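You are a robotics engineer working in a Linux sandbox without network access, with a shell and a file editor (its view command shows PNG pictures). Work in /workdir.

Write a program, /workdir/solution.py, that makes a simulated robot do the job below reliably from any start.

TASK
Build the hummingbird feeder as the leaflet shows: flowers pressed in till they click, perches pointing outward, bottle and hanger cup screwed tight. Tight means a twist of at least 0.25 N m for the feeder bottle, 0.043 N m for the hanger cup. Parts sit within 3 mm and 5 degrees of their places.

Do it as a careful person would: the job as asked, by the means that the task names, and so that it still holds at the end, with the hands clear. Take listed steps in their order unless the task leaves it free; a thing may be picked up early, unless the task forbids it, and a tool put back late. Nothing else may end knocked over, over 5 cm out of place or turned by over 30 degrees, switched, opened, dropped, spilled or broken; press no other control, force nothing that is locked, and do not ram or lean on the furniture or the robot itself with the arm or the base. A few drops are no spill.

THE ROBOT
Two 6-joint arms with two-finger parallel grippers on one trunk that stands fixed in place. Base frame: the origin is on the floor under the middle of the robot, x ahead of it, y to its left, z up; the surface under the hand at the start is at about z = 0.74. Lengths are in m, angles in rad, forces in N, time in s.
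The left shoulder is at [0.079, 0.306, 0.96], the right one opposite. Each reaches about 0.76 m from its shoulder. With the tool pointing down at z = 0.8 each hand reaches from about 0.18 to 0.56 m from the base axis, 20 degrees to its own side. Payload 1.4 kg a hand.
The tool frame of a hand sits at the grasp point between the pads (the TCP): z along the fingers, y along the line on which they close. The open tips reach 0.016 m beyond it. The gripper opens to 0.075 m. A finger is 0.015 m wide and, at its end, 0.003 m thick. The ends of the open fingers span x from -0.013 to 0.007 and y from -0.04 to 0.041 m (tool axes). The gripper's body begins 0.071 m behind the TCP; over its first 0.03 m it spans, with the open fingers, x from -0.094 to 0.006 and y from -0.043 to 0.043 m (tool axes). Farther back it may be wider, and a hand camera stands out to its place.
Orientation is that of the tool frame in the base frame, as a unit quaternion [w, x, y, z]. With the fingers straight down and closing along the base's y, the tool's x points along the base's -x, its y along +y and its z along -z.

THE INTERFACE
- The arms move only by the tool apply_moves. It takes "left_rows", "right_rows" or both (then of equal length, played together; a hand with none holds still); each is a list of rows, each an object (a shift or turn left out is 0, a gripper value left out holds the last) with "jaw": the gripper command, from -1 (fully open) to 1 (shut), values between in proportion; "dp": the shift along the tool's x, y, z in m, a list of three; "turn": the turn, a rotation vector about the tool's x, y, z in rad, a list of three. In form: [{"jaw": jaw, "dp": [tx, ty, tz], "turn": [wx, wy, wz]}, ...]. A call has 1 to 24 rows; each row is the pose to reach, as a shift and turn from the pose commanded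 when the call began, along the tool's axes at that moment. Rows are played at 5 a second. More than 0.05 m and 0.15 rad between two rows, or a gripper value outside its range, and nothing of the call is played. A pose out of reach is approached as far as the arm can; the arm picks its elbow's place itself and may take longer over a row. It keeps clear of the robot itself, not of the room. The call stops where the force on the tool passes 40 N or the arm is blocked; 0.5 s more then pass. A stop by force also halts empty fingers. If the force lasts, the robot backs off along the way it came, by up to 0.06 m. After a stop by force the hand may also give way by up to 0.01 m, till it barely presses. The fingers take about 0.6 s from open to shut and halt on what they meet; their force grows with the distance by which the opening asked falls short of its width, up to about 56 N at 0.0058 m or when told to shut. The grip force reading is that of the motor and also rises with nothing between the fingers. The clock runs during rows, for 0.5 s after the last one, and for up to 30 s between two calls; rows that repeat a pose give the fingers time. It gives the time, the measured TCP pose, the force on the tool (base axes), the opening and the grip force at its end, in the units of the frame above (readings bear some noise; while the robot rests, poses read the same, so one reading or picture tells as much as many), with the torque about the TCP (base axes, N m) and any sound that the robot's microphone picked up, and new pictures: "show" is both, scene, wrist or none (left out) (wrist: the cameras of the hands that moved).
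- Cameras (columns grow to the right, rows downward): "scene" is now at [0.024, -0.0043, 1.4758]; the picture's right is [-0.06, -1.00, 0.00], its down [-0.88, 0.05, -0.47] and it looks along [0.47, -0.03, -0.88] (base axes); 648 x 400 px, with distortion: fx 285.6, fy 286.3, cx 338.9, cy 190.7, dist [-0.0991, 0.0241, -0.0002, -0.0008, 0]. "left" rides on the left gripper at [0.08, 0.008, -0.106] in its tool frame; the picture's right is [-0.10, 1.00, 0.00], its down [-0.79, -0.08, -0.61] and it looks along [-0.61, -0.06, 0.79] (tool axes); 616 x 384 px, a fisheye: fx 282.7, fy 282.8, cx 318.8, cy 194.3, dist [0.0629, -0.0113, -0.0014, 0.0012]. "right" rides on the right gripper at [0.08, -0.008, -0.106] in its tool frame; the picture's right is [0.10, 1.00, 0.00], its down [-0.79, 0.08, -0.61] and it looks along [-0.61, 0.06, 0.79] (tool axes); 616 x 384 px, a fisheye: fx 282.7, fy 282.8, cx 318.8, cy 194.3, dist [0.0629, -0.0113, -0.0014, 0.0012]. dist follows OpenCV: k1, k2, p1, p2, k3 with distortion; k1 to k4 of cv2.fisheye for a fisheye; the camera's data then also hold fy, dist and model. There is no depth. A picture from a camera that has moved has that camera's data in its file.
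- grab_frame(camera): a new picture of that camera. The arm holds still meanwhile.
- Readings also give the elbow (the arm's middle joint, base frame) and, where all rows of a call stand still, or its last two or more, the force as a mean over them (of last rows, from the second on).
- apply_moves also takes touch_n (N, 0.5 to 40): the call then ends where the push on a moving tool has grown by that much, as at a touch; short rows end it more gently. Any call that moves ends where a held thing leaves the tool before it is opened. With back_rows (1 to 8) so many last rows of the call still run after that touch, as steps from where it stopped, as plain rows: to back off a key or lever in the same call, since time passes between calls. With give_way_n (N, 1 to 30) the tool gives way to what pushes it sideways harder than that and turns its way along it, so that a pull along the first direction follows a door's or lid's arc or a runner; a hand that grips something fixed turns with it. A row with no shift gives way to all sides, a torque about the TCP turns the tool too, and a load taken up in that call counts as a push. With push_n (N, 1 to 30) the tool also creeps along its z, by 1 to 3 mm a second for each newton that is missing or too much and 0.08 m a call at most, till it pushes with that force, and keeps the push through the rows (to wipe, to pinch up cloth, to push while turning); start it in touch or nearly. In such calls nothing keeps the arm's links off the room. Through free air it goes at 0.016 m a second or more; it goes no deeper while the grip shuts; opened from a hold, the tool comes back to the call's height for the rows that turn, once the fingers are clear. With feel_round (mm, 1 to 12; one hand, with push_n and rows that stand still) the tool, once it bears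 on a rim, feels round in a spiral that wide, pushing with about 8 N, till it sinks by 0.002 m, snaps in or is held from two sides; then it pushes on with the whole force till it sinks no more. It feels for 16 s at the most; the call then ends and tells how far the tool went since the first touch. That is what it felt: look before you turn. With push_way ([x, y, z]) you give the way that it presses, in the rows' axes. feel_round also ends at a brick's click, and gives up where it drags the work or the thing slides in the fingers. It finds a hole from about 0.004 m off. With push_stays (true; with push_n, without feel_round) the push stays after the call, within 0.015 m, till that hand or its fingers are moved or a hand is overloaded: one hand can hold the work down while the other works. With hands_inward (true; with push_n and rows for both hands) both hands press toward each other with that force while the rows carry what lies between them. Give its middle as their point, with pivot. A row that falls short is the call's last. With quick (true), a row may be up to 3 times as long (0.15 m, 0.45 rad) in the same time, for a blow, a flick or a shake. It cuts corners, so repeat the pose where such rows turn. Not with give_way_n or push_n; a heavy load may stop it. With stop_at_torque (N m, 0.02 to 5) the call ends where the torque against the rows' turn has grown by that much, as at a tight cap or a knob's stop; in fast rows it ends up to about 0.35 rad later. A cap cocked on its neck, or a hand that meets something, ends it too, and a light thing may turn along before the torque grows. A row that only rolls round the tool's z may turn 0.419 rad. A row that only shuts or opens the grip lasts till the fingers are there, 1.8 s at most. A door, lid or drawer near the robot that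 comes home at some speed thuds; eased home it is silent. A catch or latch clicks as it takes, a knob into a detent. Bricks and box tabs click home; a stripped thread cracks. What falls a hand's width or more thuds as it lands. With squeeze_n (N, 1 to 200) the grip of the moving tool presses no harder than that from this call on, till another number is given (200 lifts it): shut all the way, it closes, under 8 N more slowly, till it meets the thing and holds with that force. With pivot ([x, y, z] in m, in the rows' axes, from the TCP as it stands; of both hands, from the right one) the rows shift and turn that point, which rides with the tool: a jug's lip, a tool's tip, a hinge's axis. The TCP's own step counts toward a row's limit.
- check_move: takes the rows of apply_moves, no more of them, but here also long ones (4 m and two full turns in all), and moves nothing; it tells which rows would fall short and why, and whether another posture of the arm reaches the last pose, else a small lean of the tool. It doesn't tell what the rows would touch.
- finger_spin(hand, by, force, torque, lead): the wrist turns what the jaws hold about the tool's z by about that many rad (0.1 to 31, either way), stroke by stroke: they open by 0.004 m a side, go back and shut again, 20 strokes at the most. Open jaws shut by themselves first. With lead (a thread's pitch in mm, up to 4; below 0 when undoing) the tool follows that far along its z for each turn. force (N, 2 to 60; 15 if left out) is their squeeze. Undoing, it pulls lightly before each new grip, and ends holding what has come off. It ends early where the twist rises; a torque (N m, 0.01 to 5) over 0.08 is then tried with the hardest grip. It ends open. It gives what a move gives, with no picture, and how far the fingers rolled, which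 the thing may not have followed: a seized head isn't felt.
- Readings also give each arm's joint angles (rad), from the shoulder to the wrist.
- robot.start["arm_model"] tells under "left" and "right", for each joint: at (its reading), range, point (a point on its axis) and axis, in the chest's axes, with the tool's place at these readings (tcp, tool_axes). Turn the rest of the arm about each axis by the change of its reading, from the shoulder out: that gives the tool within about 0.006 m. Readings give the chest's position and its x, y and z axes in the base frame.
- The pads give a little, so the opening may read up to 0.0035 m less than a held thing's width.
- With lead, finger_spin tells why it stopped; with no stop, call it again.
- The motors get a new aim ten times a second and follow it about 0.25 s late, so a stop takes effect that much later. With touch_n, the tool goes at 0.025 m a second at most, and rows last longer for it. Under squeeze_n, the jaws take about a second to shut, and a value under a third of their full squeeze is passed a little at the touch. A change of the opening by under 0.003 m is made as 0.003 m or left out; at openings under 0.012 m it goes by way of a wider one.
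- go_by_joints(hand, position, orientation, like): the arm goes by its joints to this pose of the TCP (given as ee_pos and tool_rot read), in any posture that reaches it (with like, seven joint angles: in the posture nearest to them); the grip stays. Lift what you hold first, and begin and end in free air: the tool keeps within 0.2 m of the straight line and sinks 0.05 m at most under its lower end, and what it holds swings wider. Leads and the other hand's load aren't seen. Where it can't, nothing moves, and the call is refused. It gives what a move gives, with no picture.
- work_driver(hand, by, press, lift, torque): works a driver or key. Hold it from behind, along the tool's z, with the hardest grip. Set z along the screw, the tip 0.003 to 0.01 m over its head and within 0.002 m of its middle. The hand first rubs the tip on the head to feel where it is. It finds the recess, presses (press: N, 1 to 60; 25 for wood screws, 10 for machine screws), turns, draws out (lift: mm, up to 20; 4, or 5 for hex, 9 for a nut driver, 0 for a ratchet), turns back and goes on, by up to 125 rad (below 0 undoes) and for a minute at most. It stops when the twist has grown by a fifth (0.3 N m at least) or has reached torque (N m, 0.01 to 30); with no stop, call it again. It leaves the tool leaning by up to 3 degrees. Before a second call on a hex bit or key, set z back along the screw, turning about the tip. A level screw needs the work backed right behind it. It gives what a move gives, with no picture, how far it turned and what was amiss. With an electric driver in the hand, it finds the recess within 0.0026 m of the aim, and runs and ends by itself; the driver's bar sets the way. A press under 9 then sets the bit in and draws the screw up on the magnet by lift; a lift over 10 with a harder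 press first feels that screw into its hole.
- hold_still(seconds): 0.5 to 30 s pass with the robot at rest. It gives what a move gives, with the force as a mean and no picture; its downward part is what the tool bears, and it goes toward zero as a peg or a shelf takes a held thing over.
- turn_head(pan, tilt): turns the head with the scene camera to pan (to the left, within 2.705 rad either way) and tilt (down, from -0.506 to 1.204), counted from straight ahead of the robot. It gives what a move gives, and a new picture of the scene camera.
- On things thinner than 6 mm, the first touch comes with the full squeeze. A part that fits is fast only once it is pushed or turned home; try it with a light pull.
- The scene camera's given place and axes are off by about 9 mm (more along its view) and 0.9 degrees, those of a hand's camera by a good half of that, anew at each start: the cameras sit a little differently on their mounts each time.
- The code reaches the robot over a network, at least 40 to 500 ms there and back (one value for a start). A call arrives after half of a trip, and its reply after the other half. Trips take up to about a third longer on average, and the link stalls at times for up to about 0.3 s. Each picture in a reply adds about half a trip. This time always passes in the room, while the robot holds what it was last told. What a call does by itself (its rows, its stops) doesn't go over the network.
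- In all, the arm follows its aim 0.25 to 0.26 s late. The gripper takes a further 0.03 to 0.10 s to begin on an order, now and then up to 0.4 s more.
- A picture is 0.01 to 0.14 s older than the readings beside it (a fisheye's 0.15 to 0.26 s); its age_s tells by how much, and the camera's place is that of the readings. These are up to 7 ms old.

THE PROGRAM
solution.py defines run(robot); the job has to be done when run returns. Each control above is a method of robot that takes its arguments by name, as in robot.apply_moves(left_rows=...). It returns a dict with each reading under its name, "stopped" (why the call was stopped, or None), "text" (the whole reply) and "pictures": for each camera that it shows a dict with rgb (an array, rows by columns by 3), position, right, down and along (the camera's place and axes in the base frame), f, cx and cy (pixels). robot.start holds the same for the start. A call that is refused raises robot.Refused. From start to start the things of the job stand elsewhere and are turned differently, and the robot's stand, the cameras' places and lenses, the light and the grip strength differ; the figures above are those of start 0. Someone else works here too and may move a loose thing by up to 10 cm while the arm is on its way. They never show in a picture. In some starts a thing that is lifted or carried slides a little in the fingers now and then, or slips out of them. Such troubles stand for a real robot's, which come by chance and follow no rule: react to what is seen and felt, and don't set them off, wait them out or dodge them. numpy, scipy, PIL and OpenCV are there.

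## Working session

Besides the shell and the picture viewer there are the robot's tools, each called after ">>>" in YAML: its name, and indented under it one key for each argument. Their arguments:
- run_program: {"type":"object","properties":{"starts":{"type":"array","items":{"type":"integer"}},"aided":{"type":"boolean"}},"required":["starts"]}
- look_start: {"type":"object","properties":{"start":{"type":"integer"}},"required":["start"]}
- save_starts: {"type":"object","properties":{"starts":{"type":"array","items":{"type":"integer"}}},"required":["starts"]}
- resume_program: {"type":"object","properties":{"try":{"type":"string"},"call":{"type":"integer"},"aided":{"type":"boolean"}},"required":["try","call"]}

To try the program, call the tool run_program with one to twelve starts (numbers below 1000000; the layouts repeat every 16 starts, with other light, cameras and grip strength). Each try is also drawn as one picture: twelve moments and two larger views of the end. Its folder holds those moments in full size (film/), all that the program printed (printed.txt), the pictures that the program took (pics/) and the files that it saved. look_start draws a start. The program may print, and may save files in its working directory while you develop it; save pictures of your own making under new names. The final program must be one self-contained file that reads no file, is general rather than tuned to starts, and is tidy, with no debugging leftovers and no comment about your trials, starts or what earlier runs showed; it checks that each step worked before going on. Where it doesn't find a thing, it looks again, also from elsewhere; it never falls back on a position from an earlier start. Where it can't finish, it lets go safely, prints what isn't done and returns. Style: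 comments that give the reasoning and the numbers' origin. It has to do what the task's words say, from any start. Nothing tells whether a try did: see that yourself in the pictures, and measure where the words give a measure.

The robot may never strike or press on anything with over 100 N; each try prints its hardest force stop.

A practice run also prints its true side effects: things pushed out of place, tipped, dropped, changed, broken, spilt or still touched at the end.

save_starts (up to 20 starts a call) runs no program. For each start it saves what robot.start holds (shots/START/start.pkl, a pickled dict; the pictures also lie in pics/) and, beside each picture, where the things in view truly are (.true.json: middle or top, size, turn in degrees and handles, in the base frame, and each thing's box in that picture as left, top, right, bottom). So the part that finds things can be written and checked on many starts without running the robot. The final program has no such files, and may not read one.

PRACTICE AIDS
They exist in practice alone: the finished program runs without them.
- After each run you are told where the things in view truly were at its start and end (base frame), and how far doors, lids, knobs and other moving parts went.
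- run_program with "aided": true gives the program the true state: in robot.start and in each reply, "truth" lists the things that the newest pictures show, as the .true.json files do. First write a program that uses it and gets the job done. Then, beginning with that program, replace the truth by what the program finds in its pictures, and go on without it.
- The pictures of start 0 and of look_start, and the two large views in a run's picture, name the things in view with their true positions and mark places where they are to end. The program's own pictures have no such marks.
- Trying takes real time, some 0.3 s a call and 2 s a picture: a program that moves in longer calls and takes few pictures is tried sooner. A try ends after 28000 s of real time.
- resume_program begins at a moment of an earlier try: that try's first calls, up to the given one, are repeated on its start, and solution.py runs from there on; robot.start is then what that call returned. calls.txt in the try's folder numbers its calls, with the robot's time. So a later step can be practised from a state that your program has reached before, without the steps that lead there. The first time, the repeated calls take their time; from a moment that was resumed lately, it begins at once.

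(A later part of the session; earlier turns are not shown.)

View /workdir/tmp/a.png

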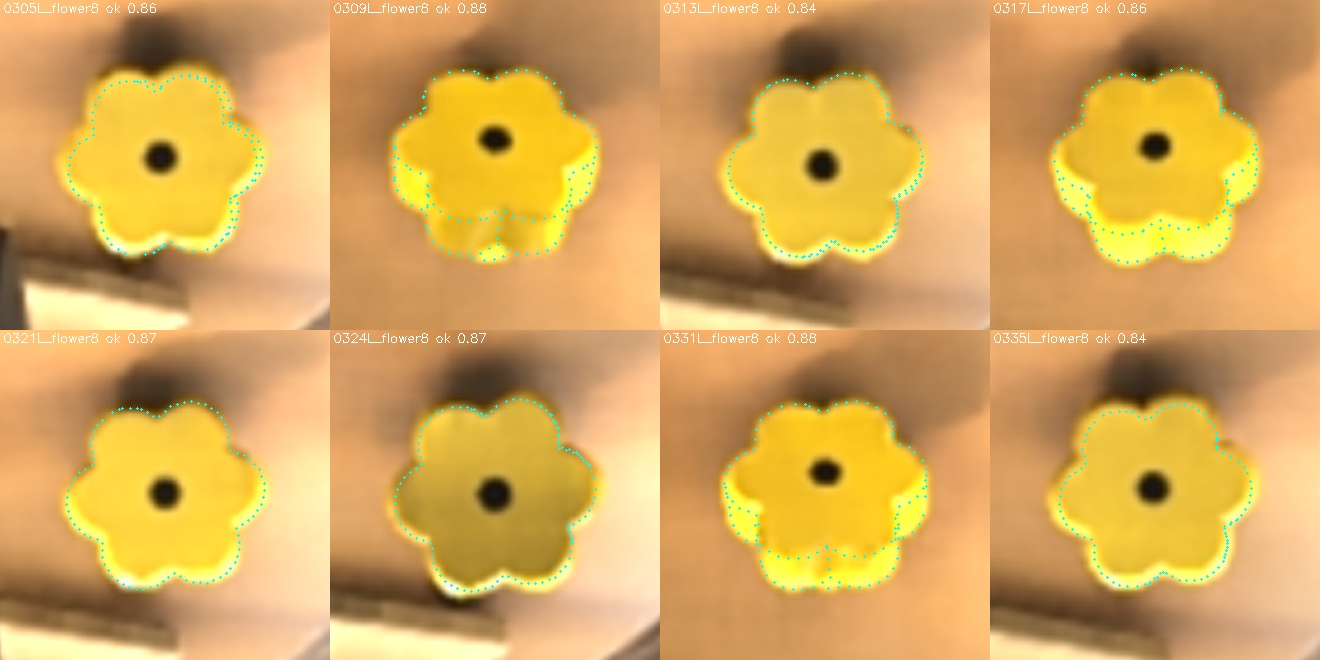

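```bash
cd /workdir/dev; wc -l src/*; cat src/10_frames.py src/20_shapes.py src/30_vision.py
```

```text
   120 src/10_frames.py
   211 src/20_shapes.py
   277 src/30_vision.py
    70 src/40_belief.py
   375 src/50_arm.py
   110 src/55_kinds.py
   217 src/60_scene.py
   167 src/70_motion.py
   158 src/75_finder.py
   186 src/80_plans.py
   242 src/85_handling.py
    70 src/87_sliding.py
    95 src/88_screwing.py
   253 src/90_job.py
  2551 total
"""Build the hummingbird feeder: cover, three flowers, three perches, bottle, hanger cup.

The arms' readings are off by millimetres and degrees, the fits are below a millimetre.  So every
part has a shape model whose outline is fitted to the hand cameras' pictures, and one Kalman filter
estimates the parts' poses together with the errors of the arms and cameras.  Grasps, hand-overs
and paths are searched in that estimate.  Lengths are in m, except that shapes are drawn in mm.
"""
from collections import namedtuple
from contextlib import suppress
from itertools import islice

import cv2
import numpy as np
from scipy import fft, ndimage
from scipy.spatial import Delaunay, cKDTree
from scipy.spatial.transform import Rotation

MM = 0.001
DEG = np.pi / 180
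TABLE = 0.74
X, Y, Z = np.eye(3)


class Failed(Exception):
    """A step did not work; the caller may try it another way."""


class Changed(Failed):
    """A thing has turned out to lie otherwise than was planned for."""


class Blocked(Failed):
    """There is no free way for an arm, so it has not moved."""


# ---------------------------------------------------------------- frames (4 x 4, or stacks of them)

def unit(v):
    return v / (np.linalg.norm(v, axis=-1, keepdims=True) + 1e-15)


def ramp(value, zero, one):
    return np.clip((value - zero) / (one - zero), 0, 1)


def frame(rotation=np.eye(3), place=(0, 0, 0)):
    rotation, place = np.asarray(rotation), np.asarray(place)
    out = np.zeros(np.broadcast_shapes(rotation.shape[:-2], place.shape[:-1]) + (4, 4))
    out[..., :3, :3], out[..., :3, 3], out[..., 3, 3] = rotation, place, 1
    return out


def shift(x=0.0, y=0.0, z=0.0):
    return frame(place=np.stack(np.broadcast_arrays(x, y, z), -1))


def turn(axis, angle):
    cross = np.cross(np.eye(3), axis)
    angle = np.asarray(angle, float)[..., None, None]
    return frame(np.eye(3) + np.sin(angle) * cross + (1 - np.cos(angle)) * (cross @ cross))


def inverse(pose):
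    back = np.swapaxes(pose[..., :3, :3], -1, -2)
    return frame(back, -(back @ pose[..., :3, 3:])[..., 0])


def apply(pose, points):
    return np.atleast_2d(points) @ np.swapaxes(pose[..., :3, :3], -1, -2) + pose[..., None, :3, 3]


def to_twist(pose):
    """The shift and the rotation vector of a pose, as six numbers."""
    return np.concatenate([pose[..., :3, 3], Rotation.from_matrix(pose[..., :3, :3]).as_rotvec()], -1)


def from_twist(twist):
    return frame(Rotation.from_rotvec(twist[..., 3:]).as_matrix(), twist[..., :3])


def adjoint(pose):
    """Turns a small motion given in the pose's own axes into one about the base frame's origin."""
    rotation = pose[:3, :3]
    return np.block([[rotation, np.cross(np.eye(3), pose[:3, 3]) @ rotation], [np.zeros((3, 3)), rotation]])


def angle_between(a, b):
    trace = (a[..., :3, :3] * b[..., :3, :3]).sum((-1, -2))
    return np.arccos(np.clip((trace - 1) / 2, -1, 1))


def heading(pose):
    return np.arctan2(pose[1, 0], pose[0, 0])


def facing(direction):
    """Frames whose z points along the given unit vectors."""
    direction = np.asarray(direction, float)
    return turn(Z, np.arctan2(direction[..., 1], direction[..., 0])) @ turn(Y, np.arccos(direction[..., 2]))


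def circle(count, period=2 * np.pi):
    return np.arange(count) * period / count


def combos(*stacks):
    """The product of one frame from each stack, for every choice."""
    out = np.eye(4)[None]
    for stack in stacks:
        out = (out[:, None] @ np.reshape(stack, (1, -1, 4, 4))).reshape(-1, 4, 4)
    return out


def all_turns(directions, rolls, period=2 * np.pi):
    """Evenly spread orientations: z along a Fibonacci spiral, with several rolls about it."""
    k = np.arange(directions)
    return combos(turn(Z, k * np.pi * (3 - 5 ** 0.5)) @ turn(Y, np.arccos(1 - 2 * k / (directions - 1))),
                  turn(Z, circle(rolls, period)))


# ---------------------------------------------------------------- shapes

NOTHING, RED, YELLOW, GREEN, COPPER, CLEAR, BOARD, DARK, TINTED = range(9)


def ring(radius, count, centre=(0, 0), phase=0.0):
    """A polygon that stands for a circle: its corners lie as far outside as its sides lie inside."""
    angle = circle(count) + phase
    return np.add(centre, radius * (1 + (np.pi / count) ** 2 / 3) * np.c_[np.cos(angle), np.sin(angle)])


def polygon(half_width, count):
    angle = circle(count) + np.pi / count
    return half_width / np.cos(np.pi / count) * np.c_[np.cos(angle), np.sin(angle)]


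def oblong(x0, x1, y0, y1):
    return np.array([[x1, y1], [x0, y1], [x0, y0], [x1, y0]], float)


def lifted(loop, z):
    return np.c_[loop, np.full(len(loop), z)]


def loft(sections, hollow=False):
    """A solid through (outline, height) sections, going up its outside and down its inside."""
    loops = [lifted(*section) for section in sections]
    n, m = len(loops[0]), len(loops)
    i, j = np.arange(n), (np.arange(n) + 1) % n
    faces = []
    for k in range(m if hollow else m - 1):
        a, b = k * n, (k + 1) % m * n
        faces += [np.c_[a + i, a + j, b + j], np.c_[a + i, b + j, b + i]]
    if not hollow:
        loops += [loops[0].mean(0), loops[-1].mean(0)]
        top = (m - 1) * n
        faces += [np.c_[np.full(n, m * n), j, i], np.c_[np.full(n, m * n + 1), top + i, top + j]]
    return np.vstack(loops), np.vstack(faces)


def lathe(profile, count, centre=(0, 0), hollow=False):
    return loft([(ring(radius, count, centre), z) for radius, z in profile], hollow)


def tube(outer, inner, z0, z1, count, centre=(0, 0)):
    return lathe([(outer, z0), (outer, z1), (inner, z1), (inner, z0)], count, centre, True)


def square_tube(outer, inner, z0, z1, centre=(0, 0)):
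    return loft([(polygon(h, 4) + centre, z) for h, z in ((outer, z0), (outer, z1), (inner, z1), (inner, z0))], True)


def prism(outline, z0, z1):
    return loft([(outline, z0), (outline, z1)])


def placed(solid, pose):
    return apply(pose, solid[0]), solid[1]


def rod(a, b, radius):
    way = np.subtract(b, a)
    return placed(prism(ring(radius, 10), 0, np.linalg.norm(way)), shift(*a) @ facing(unit(way)))


def plate(outline, holes, z0, z1):
    loops = [outline] + holes
    points = np.vstack(loops)
    owner = np.repeat(np.arange(len(loops)), [len(loop) for loop in loops])
    flat = Delaunay(points).simplices
    flat = flat[~((owner[flat] == owner[flat[:, :1]]).all(1) & (owner[flat[:, 0]] > 0))]
    n = len(points)
    faces = [flat[:, ::-1], flat + n]
    for k in range(len(loops)):
        i = np.flatnonzero(owner == k)
        j = np.roll(i, 1 if k else -1)
        faces += [np.c_[i, j, j + n], np.c_[i, j + n, i + n]]
    return np.vstack([lifted(points, z0), lifted(points, z1)]), np.vstack(faces)


class Shape:
    """A triangle mesh from (solid in mm, colour) pairs, with its edges and points on its skin."""

    def __init__(self, solids):
        starts = np.cumsum([0] + [len(vertices) for (vertices, _), _ in solids])
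        self.vertices = np.vstack([vertices for (vertices, _), _ in solids]) * MM
        self.faces = np.vstack([faces + start for ((_, faces), _), start in zip(solids, starts)])
        self.colours = np.concatenate([np.full(len(faces), colour) for (_, faces), colour in solids])
        self.glossy = self.colours == TINTED
        self.colours[self.glossy] = RED
        a, b, c = np.moveaxis(self.vertices[self.faces], 1, 0)
        self.normals = unit(np.cross(b - a, c - a))
        pairs = np.sort(np.vstack([self.faces[:, [k, k - 1]] for k in range(3)]), 1)
        order = np.lexsort(pairs.T)
        sides = (order % len(self.faces)).reshape(-1, 2)
        bend = (self.normals[sides[:, 0]] * self.normals[sides[:, 1]]).sum(1)
        bent = bend < 0.99999
        self.edges, self.sides, self.sharp = pairs[order][::2][bent], sides[bent], bend[bent] < 0.5
        self.centre = (self.vertices.min(0) + self.vertices.max(0)) / 2
        self.radius = np.linalg.norm(self.vertices - self.centre, axis=1).max()
        self._skins, self._tree = {}, None

    def skin(self, spacing):
        """Points on the surface, one for each cube of that size, and their colours."""
        if spacing not in self._skins:
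            corners = self.vertices[self.faces]
            area = np.linalg.norm(np.cross(corners[:, 1] - corners[:, 0], corners[:, 2] - corners[:, 0]), axis=1)
            face = np.repeat(np.arange(len(area)), np.ceil(2.5 * area / spacing ** 2).astype(int))
            shares = np.random.default_rng(0).dirichlet([1, 1, 1], len(face))
            points = (corners[face] * shares[..., None]).sum(1)
            keep = np.unique(np.round(points / spacing) @ [1, 1e3, 1e6], return_index=True)[1]
            self._skins[spacing] = points[keep], self.colours[face[keep]]
        return self._skins[spacing]

    def distance(self, points, limit):
        if self._tree is None:
            self._tree = cKDTree(self.skin(1.2 * MM)[0])
        return np.minimum(self._tree.query(points, distance_upper_bound=limit, eps=0.05)[0], limit)


# The sizes below come from fitting these shapes to close pictures of the parts.  A part's z runs
# up its axis as mounted, from the end that goes in first.
THIRDS = circle(3)
TUBE_CIRCLE, SOCKET_CIRCLE = 40, 65


def on_thirds(radius):
    return radius * np.c_[np.cos(THIRDS), np.sin(THIRDS)]


def basin_shape(outer=56.6, inner=53.1, foot=3, rim=26, floor=4.7, neck_outer=17.2, neck_inner=13.6, neck_top=38.6,
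                tube_outer=7.2, tube_inner=4.3, tube_top=32.2, socket_outer=8.3, socket_inner=5.3,
                socket_foot=0.9, socket_top=22.2):
    socket = square_tube(socket_outer, socket_inner, socket_foot, socket_top, (SOCKET_CIRCLE, 0))
    return Shape([(lathe([(outer, foot), (outer, rim), (inner, rim), (inner, floor)], 48), CLEAR),
                  (tube(neck_outer, neck_inner, floor, neck_top, 24), CLEAR)]
                 + [(tube(tube_outer, tube_inner, floor, tube_top, 14, c), CLEAR) for c in on_thirds(TUBE_CIRCLE)]
                 + [(placed(socket, turn(Z, a)), RED) for a in THIRDS])


def cover_shape(outer=57, thick=3, hole=8.1, collar_outer=23.3, collar_inner=18.3, top=17.6):
    holes = [ring(collar_inner + 1, 24)] + [ring(hole, 16, c) for c in on_thirds(TUBE_CIRCLE)]
    return Shape([(plate(ring(outer, 48), holes, 0, thick), RED),
                  (tube(collar_outer, collar_inner, 0.01, top, 32), RED)])


def flower_shape(stem=3.7, tip=2.3, under=15.7, top=23.5, petal=4.95, petal_circle=7.5):
    angle = circle(36)
    aside = (angle + np.pi / 6) % (np.pi / 3) - np.pi / 6
    reach = petal_circle * np.cos(aside) + np.sqrt(petal ** 2 - (petal_circle * np.sin(aside)) ** 2)
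    head = reach[:, None] * np.c_[np.cos(angle), np.sin(angle)]
    return Shape([(lathe([(tip, 0), (stem, 1.5), (stem, under + 1)], 12), YELLOW), (prism(head, under, top), YELLOW)])


def perch_shape(peg=5.05, tip=3.5, taper=2.8, under=18.8, block=6.55, top=34.2, arm_z=25, arm=33.5, bar=21.1, wire=2.5):
    return Shape([(loft([(polygon(tip, 4), 0), (polygon(peg, 4), taper), (polygon(peg, 4), under + 1)]), GREEN),
                  (prism(polygon(block, 4), under, top), GREEN),
                  (rod((0, 0, arm_z), (arm, 0, arm_z), wire), GREEN),
                  (rod((arm, -bar, arm_z), (arm, bar, arm_z), wire), GREEN)])


def bottle_shape(neck=12.6, neck_top=19.3, shoulder=22.5, belly=27.7, belly0=29, belly1=117.5, crown=18.5,
                 crown_top=132, cap=12.3, cap_top=136, stud=3.6, top=147):
    wall = [(neck, 0), (neck, neck_top), (shoulder, neck_top + 0.1), *((belly, z) for z in np.linspace(belly0, belly1, 5)), (crown, crown_top)]
    return Shape([(lathe(wall, 64), TINTED), (lathe([(cap, crown_top + 0.01), (cap, cap_top), (stud, cap_top), (stud, top)], 20), RED)])


def cup_shape(boss=9.4, bore=5.2, under=12.9, outer=22.6, inner=20.3, rim=32.8, eye=8.6, eye_z=47, wire=1.6):
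    wall = [(bore, 9), (bore, 0), (boss, 0), (boss, under), (outer, under), (outer, rim), (inner, rim), (inner, under + 2)]
    hoop = lathe([(eye + wire * np.cos(a), wire * np.sin(a)) for a in circle(6)], 14, hollow=True)
    return Shape([(lathe(wall, 24), COPPER), (rod((0, 0, under), (0, 0, eye_z - eye), wire), COPPER),
                  (placed(hoop, shift(z=eye_z) @ turn(X, np.pi / 2)), COPPER)])


def board_shape(length, width, fittings):
    slab = prism(oblong(-length / 2, length / 2, -width / 2, width / 2), 0, 8)
    return Shape([(solid, BOARD) for solid in [slab] + fittings])


def rack_shape(ring_x=-46, outer=22.2, inner=14.4, top=29.6, pin_x=48, pin=2.5, pin_top=21):
    return board_shape(190, 90, [tube(outer, inner, 7, top, 20, (ring_x, 0)),
                                 prism(ring(pin, 8, (pin_x, 0)), 7, pin_top)])


def flower_board_shape(pitch=77, outer=9.2, inner=4.6, top=23):
    return board_shape(220, 60, [tube(outer, inner, 7, top, 12, (x, 0)) for x in (-pitch, 0, pitch)])


def perch_board_shape(pitch=76.6, socket_y=18.2, outer=10, inner=5.9, socket_top=23.8, post_y=-16.3, post_x=6, post=3.9, top=28.6):
    places = (-pitch, 0, pitch)
    return board_shape(230, 80, [square_tube(outer, inner, 7, socket_top, (x, socket_y)) for x in places]
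                       + [prism(oblong(x - post_x, x + post_x, post_y - post, post_y + post), 7, top) for x in places])


# A finger in the tool frame: z, its slanted edge's x (the straight edge is at FINGER_EDGE), and how
# far its inner and outer faces lie from the pad's plane.
FINGER = np.array([[-56, -96.3, 3.8, 26], [-42, -62.2, 3.1, 20.5], [-30, -45.7, 2.5, 15.4], [-20, -37.2, 1.9, 11],
                   [-10, -28.3, 1.4, 7.1], [0, -20, 0.9, 5.5], [8, -11.8, 0.4, 4], [14.8, -3.8, 0, 3]])
FINGER_EDGE = 7.6
FULL_OPENING = 0.075


def fingers_shape(opening):
    half = opening / MM / 2
    shape = Shape([(loft([(oblong(x, FINGER_EDGE, *sorted([side * (half + inner), side * (half + outer)])), z)
                          for z, x, inner, outer in FINGER]), DARK) for side in (-1, 1)])
    # The rear half is seen against the equally dark gripper, so it has no outline.
    shape.colours[shape.vertices[shape.faces, 2].min(1) < -31 * MM] = NOTHING
    return shape


# ---------------------------------------------------------------- pictures

WOOD = np.array([0.31, 0.43])  # the table's log(R/G) and log(G/B); a camera's cast is counted from it
GRAZING = 0.39  # seen more flatly than this (a sine), the bottle's tinted wall mirrors the room and is not red


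def chroma(image):
    logs = np.log(np.maximum(image, 0) + 4)  # the 4 keeps the grain of dark pixels from looking coloured
    return logs[..., 0] - logs[..., 1], logs[..., 1] - logs[..., 2]


def colour_cast(rgb):
    a, b = chroma(rgb.astype(np.float32))
    wood = (a > 0.2) & (a < 0.5) & (b > 0.3) & (b < 0.65)
    if wood.sum() < 2000:
        return np.zeros(2)
    return np.array([np.median(a[wood]), np.median(b[wood])]) - WOOD


def likeness(colour, image, cast):
    """How far (0 to 1) each pixel has that colour.  Ratios of channels, so shade does not matter.

    Typical (a, b): red (1.4, 0.1), yellow (0.2, 1.5), green (-0.5, 0.5), copper (0.7, 0.85), the clear
    basin (0.18, 0.05), boards (0.2, 0.33).  The ramps run between these and the table's.
    """
    a, b = chroma(image)
    a, b = a - cast[0], b - cast[1]
    if colour == RED:
        return ramp(a - b, 0.25, 0.7)
    if colour == YELLOW:
        return ramp(b - a, 0.35, 0.9) * ramp(a, -0.2, -0.05)
    if colour == GREEN:
        return ramp(a, 0.1, -0.3) * ramp(b, 0.08, 0.22)
    if colour == COPPER:
        return ramp(a + b, 0.85, 1.35) * ramp(abs(a - b), 0.75, 0.45)
    if colour == CLEAR:
        return ramp(b, 0.36, 0.16) * ramp(a, 0.02, 0.1) * ramp(a - b, 0.7, 0.35)
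    if colour == BOARD:
        # Light thrown back by red things shifts a by more than a board does, so only steps in this tell.
        wooden = ramp(a, 0.02, 0.1) * ramp(a, 0.7, 0.55) * ramp(b, 0.12, 0.22) * ramp(b, 0.9, 0.7)
        return wooden * np.clip((WOOD[0] - a) / 0.13, -1.5, 1.5)
    return ramp(image.max(-1), 130, 50) * (0.5 + 0.5 * ramp(b, 0.4, 0.2))  # the fingers: darker and greyer than shade


def cast_rays(triangles, rays):
    """For unit rays from the origin: distance to the nearest front-facing triangle, and its index."""
    a, b, c = np.moveaxis(triangles, 1, 0)
    single = rays.astype(np.float32)
    inside = True
    for u, v in ((a, b), (b, c), (c, a)):
        inside = inside & (single @ np.cross(u, v).T.astype(np.float32) <= 0)
    ray, face = np.nonzero(inside)
    normal = np.cross(b - a, c - a)[face]
    depth = (normal * a[face]).sum(1) / ((normal * rays[ray]).sum(1) - 1e-20)
    order = np.argsort(-depth)
    order = order[depth[order] > 0]
    distance, index = np.full(len(rays), 9.0), np.full(len(rays), -1)
    distance[ray[order]], index[ray[order]] = depth[order], face[order]
    return distance, index


class View:
    """One picture, with its lens and the pose that its camera is believed to have had."""

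    def __init__(self, picture, camera, cast):
        self.image = cv2.GaussianBlur(picture["rgb"].astype(np.float32), (0, 0), 0.6)
        self.camera, self.cast, self.pose = camera, cast, camera.pose()
        self.focal = np.array([picture["f"], picture["fy"]])
        self.middle = np.array([picture["cx"], picture["cy"]])
        self.dist, self.fisheye = np.asarray(picture["dist"], float), picture["model"] == "fisheye"

    def project(self, points):
        """Pixels of points given in the camera's frame, by OpenCV's two lens models."""
        x, y, z = np.moveaxis(points, -1, 0)
        k = self.dist
        if self.fisheye:
            r = np.hypot(x, y) + 1e-12
            angle = np.arctan2(r, z)
            gain = angle * np.polyval([k[3], k[2], k[1], k[0], 1], angle ** 2) / r
            return np.stack([x * gain, y * gain], -1) * self.focal + self.middle
        x, y = x / z, y / z
        r2 = x * x + y * y
        gain = np.polyval([k[4], k[1], k[0], 1], r2)
        return np.stack([x * gain + 2 * k[2] * x * y + k[3] * (r2 + 2 * x * x),
                         y * gain + k[2] * (r2 + 2 * y * y) + 2 * k[3] * x * y], -1) * self.focal + self.middle

    def shows(self, points):
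        """Whether points in the camera's frame are in the picture; a fisheye is black beyond 1 rad."""
        pixels = self.project(points)
        return ((unit(points)[..., 2] > 0.54) & (pixels > 4).all(-1)
                & (pixels < np.array(self.image.shape[1::-1]) - 5).all(-1))

    def sample(self, pixels):
        pixels = pixels.astype(np.float32)
        return cv2.remap(self.image, pixels[..., 0], pixels[..., 1], cv2.INTER_CUBIC)

    def from_above(self, xs, ys, z):
        """The picture as it falls on a level plane (rows along x), black where it does not reach."""
        grid = np.stack(np.broadcast_arrays(xs[:, None], ys[None], z), -1)
        points = apply(inverse(self.pose), grid)
        return self.sample(self.project(points)) * self.shows(points)[..., None]

    def onto_plane(self, points, z):
        """Where the camera sees these points against a level plane (x and y)."""
        eye = self.pose[:3, 3]
        return eye[:2] + (points[..., :2] - eye[:2]) * (z - eye[2]) / np.minimum(points[..., 2:] - eye[2], -0.01)

    def outline(self, shape, pose, bodies):
        """Visible points, 3 px apart, on a shape's silhouette and creases.  bodies: all that may hide them.

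        Gives the points in the camera's frame, the way across the edge from its nearer to its farther side,
        and the colours on these two sides.
        """
        to_camera = inverse(self.pose)

        def seen(body, body_pose):
            local = to_camera @ body_pose
            vertices = apply(local, body.vertices)
            square = -((body.normals @ local[:3, :3].T) * unit(vertices[body.faces].mean(1))).sum(1)
            return vertices, square > GRAZING * body.glossy

        def cone(body, body_pose):
            centre = apply(to_camera @ body_pose, body.centre)[0]
            ratio = body.radius / np.linalg.norm(centre)
            return unit(centre), np.arcsin(ratio) if ratio < 1 else np.pi

        vertices, front = seen(shape, pose)
        sides = front[shape.sides]
        edge = np.flatnonzero((sides[:, 0] != sides[:, 1]) | (shape.sharp & sides.all(1)))
        a, b = vertices[shape.edges[edge, 0]], vertices[shape.edges[edge, 1]]
        length = np.linalg.norm(unit(a) - unit(b), axis=1) * self.focal[0] + 1e-9
        ends = np.cumsum(length)
        step = np.clip(ends[-1] / 150, 1.5, 3.0)
        along = np.arange(step / 2, ends[-1], step)
        k = np.searchsorted(ends, along)
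        points = b[k] + (a[k] - b[k]) * ((ends[k] - along) / length[k])[:, None]
        inside = self.shows(points)
        # Where it is seen nearly end on, it is too uncertain where a tinted wall begins to mirror.
        inside &= ~shape.glossy[shape.sides[edge[k], 0]] | (abs((unit(b[k] - a[k]) * unit(points)).sum(1)) < 0.8)
        points, k = points[inside], k[inside]
        across = unit(np.cross(b[k] - a[k], points))

        axis, spread = cone(shape, pose)
        triangles, colours = [], []
        for body, body_pose in bodies:
            other_axis, other_spread = cone(body, body_pose)
            if np.arccos(np.clip(axis @ other_axis, -1, 1)) < spread + other_spread:
                vertices, front = seen(body, body_pose)
                triangles.append(vertices[body.faces[front]])
                colours.append(body.colours[front])
        triangles, colours = np.vstack(triangles), np.concatenate(colours + [[NOTHING]])
        (d0, f0), (d1, f1) = (cast_rays(triangles, unit(unit(points) + side * 0.7 / self.focal[0] * across))
                              for side in (-1, 1))
        flip = d1 < d0
        near, far = colours[np.where(flip, f1, f0)], colours[np.where(flip, f0, f1)]
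        # Just inside a rounded silhouette the surface is already several mm nearer than the edge.
        depth = np.linalg.norm(points, axis=1)
        keep = ((np.maximum(d0, d1) > depth - 2 * MM) & (np.minimum(d0, d1) > depth - 12 * MM)
                & np.isin(near, shape.colours) & (near != NOTHING)
                & ((abs(d0 - d1) > 2 * MM) | shape.sharp[edge[k]] | (near != far)))
        return points[keep], np.where(flip[:, None], -across, across)[keep], near[keep], far[keep]

    def find_edges(self, pixels, normals, near, far, reach):
        """How far along its normal each edge point's match lies in the picture, and a weight for it.

        A match is a peak of the colour gradient where the shape's colour ends; shadows do not pass that.
        """
        offsets = np.arange(-reach - 2, reach + 2.01, 0.5)
        strip = self.sample(pixels[:, None] + normals[:, None] * offsets[:, None])
        slope = np.linalg.norm(strip[:, 2:] - strip[:, :-2], axis=2)
        before, here, after = slope[:, 2:-4], slope[:, 3:-3], slope[:, 4:-2]
        offsets = offsets[4:-4]
        own = np.zeros(strip.shape[:2])
        for colour in np.unique(near):
            own[near == colour] = likeness(colour, strip[near == colour], self.cast)
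        inner, outer = own[:, :-8], own[:, 8:]
        gate = ramp(np.where((near == far)[:, None], np.maximum(inner, outer), inner - outer), 0, 0.5)
        gate = gate * ramp(here, 2, 7) * (here >= before) * (here > after)
        best = (gate * np.minimum(here, 40) ** 0.5 * np.exp(-(offsets / reach) ** 2)).argmax(1)
        pick = np.arange(len(best)), best
        bend = np.minimum(before[pick] - 2 * here[pick] + after[pick], -1e-6)
        return offsets[best] + np.clip(0.25 * (before[pick] - after[pick]) / bend, -0.3, 0.3), gate[pick]

    def measure(self, shape, pose, bodies, reach):
        """Normal equations (6 x 6, 6) for the motion that lays the shape on its edges in the picture,
        and the counts of outline points (found, expected)."""
        points, across, near, far = self.outline(shape, pose, bodies)
        crease = near == far
        if crease.all():
            return np.zeros((6, 6)), np.zeros(6), np.zeros(2)
        pixels = self.project(points)
        slopes = np.stack([self.project(points + 1e-6 * axis) - pixels for axis in np.eye(3)], -1) / 1e-6
        tangent = unit((slopes @ np.cross(across, points)[..., None])[..., 0])
        normals = np.c_[tangent[:, 1], -tangent[:, 0]]
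        pull = (normals[:, None] @ slopes)[:, 0]
        outward = np.sign((pull * across).sum(1))[:, None]
        offset, weight = self.find_edges(pixels, normals * outward, near, far, reach)
        # Creases are faint and close together, so they only count once the silhouette is in place.
        share = np.where(crease, 0.4 * (reach <= 3), 1.0)
        count = np.array([(share * (weight > 0.3) * ramp(abs(offset), 1.6, 0.6)).sum(), share.sum()])
        weight = weight * share / (1 + (offset / (0.4 * reach)) ** 2) ** 2
        # Neighbours share their errors (blur, glints, the shape's own): only so many count as independent.
        weight *= min(1.0, (15 if shape.glossy.any() else 40) / share.sum()) / (0.2 * reach) ** 2
        pull = pull * outward @ self.pose[:3, :3].T
        rows = np.c_[pull, np.cross(apply(self.pose, points), pull)]
        return rows.T @ (rows * weight[:, None]), rows.T @ (weight * offset), count


def match_poses(views, points, colours, turns, around, reach, heights, count, hide):
    """Poses of a body on the table that best explain the colour patches near a place, best first.

    Each turn's silhouette is drawn on a level plane and slid over the picture of that plane, by FFT.
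    hide: points of other known things, whose patches are blanked.
    """
    centre = (points.min(0) + points.max(0)) / 2
    radius = np.linalg.norm(points - centre, axis=1).max()
    cell = match_cell(radius)
    size = fft.next_fast_len(int(2 * (1.15 * radius + reach) / cell) + 4, True)
    steps = (np.arange(size) - size // 2) * cell
    plane = TABLE + min(radius / 2, 0.02)
    # A band-pass makes the score rest on outlines, so that it bears gaps and touching neighbours.
    wave = np.hypot(*np.meshgrid(fft.fftfreq(size), fft.rfftfreq(size), indexing="ij")) * 2 * np.pi
    band = (np.exp(-(0.5 * wave) ** 2) * (1 - 0.9 * np.exp(-(3 * wave) ** 2))).astype(np.float32)
    patches = []
    for view in views:
        patch = view.from_above(around[0] + steps, around[1] + steps, plane)
        free = 1 - stamp(view.onto_plane(hide, plane), around[0] + steps, around[1] + steps)
        patches.append({c: fft.rfft2((likeness(c, patch, view.cast) * free).astype(np.float32))
                        for c in np.unique(colours)})
    found = []
    slide = fft.fftfreq(size) * size * cell
    too_far = np.hypot(slide[:, None], slide) > reach
    for some in np.array_split(turns, len(turns) * max(len(points), size * size) // 400000 + 1):
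        cloud = apply(some, points - centre)
        middle = np.c_[np.tile(around[:2], (len(some), 1)), TABLE - cloud[..., 2].min(1)]
        cloud += middle[:, None]
        total = np.zeros((len(heights), len(some), size, size), np.float32)
        for view, patch in zip(views, patches):
            order = np.argsort(cloud[..., 2], axis=1) if len(patch) > 1 else np.arange(len(points))[None]
            cells = np.round((view.onto_plane(cloud, plane) - around[:2]) / cell).astype(int) + size // 2
            cells = np.take_along_axis(np.clip(cells, 0, size - 1), order[..., None], 1)
            drawn = np.zeros((len(some), size, size), np.uint8)
            drawn[np.arange(len(some))[:, None], cells[..., 0], cells[..., 1]] = colours[order]
            spectra = {c: fft.rfft2((drawn == c).astype(np.float32)) for c in patch}
            score = fft.irfft2(sum(spectra[c].conj() * band * patch[c] for c in patch), (size, size))
            score /= np.sqrt(sum(abs(s) ** 2 * band for s in spectra.values()).sum((1, 2)))[:, None, None]
            spot = np.r_[around[:2], plane]
            for k, height in enumerate(heights):
                parallax = (view.onto_plane(spot + height * Z, plane) - spot[:2]) / cell
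                total[k] += np.roll(score, -np.round(parallax).astype(int), (1, 2))
        total[:, :, too_far] = -np.inf
        flat = np.moveaxis(total, 0, 1).reshape(len(some), -1)
        k, i, j = np.unravel_index(flat.argmax(1), (len(heights), size, size))
        poses = frame(place=middle + np.c_[slide[i], slide[j], np.take(heights, k)]) @ some @ shift(*-centre)
        found += zip(flat.max(1), poses)
    best = []
    for _, pose in sorted(found, key=lambda entry: -entry[0]):
        if all(angle_between(pose, other) > 0.4 for other in best):
            best.append(pose)
        if len(best) == count:
            break
    return best


def match_cell(radius):
    return float(np.clip(round(radius / 14, 4), 1.5 * MM, 4 * MM))


def stamp(points, xs, ys):
    """A map over xs, ys that is 1 in and next to the cells that hold the points."""
    cells = np.round((points - [xs[0], ys[0]]) / (xs[1] - xs[0])).astype(int)
    cells = cells[(cells >= 0).all(1) & (cells < [len(xs), len(ys)]).all(1)]
    out = np.zeros((len(xs), len(ys)), np.uint8)
    out[cells[:, 0], cells[:, 1]] = 1
    return cv2.dilate(out, np.ones((3, 3), np.uint8))
```

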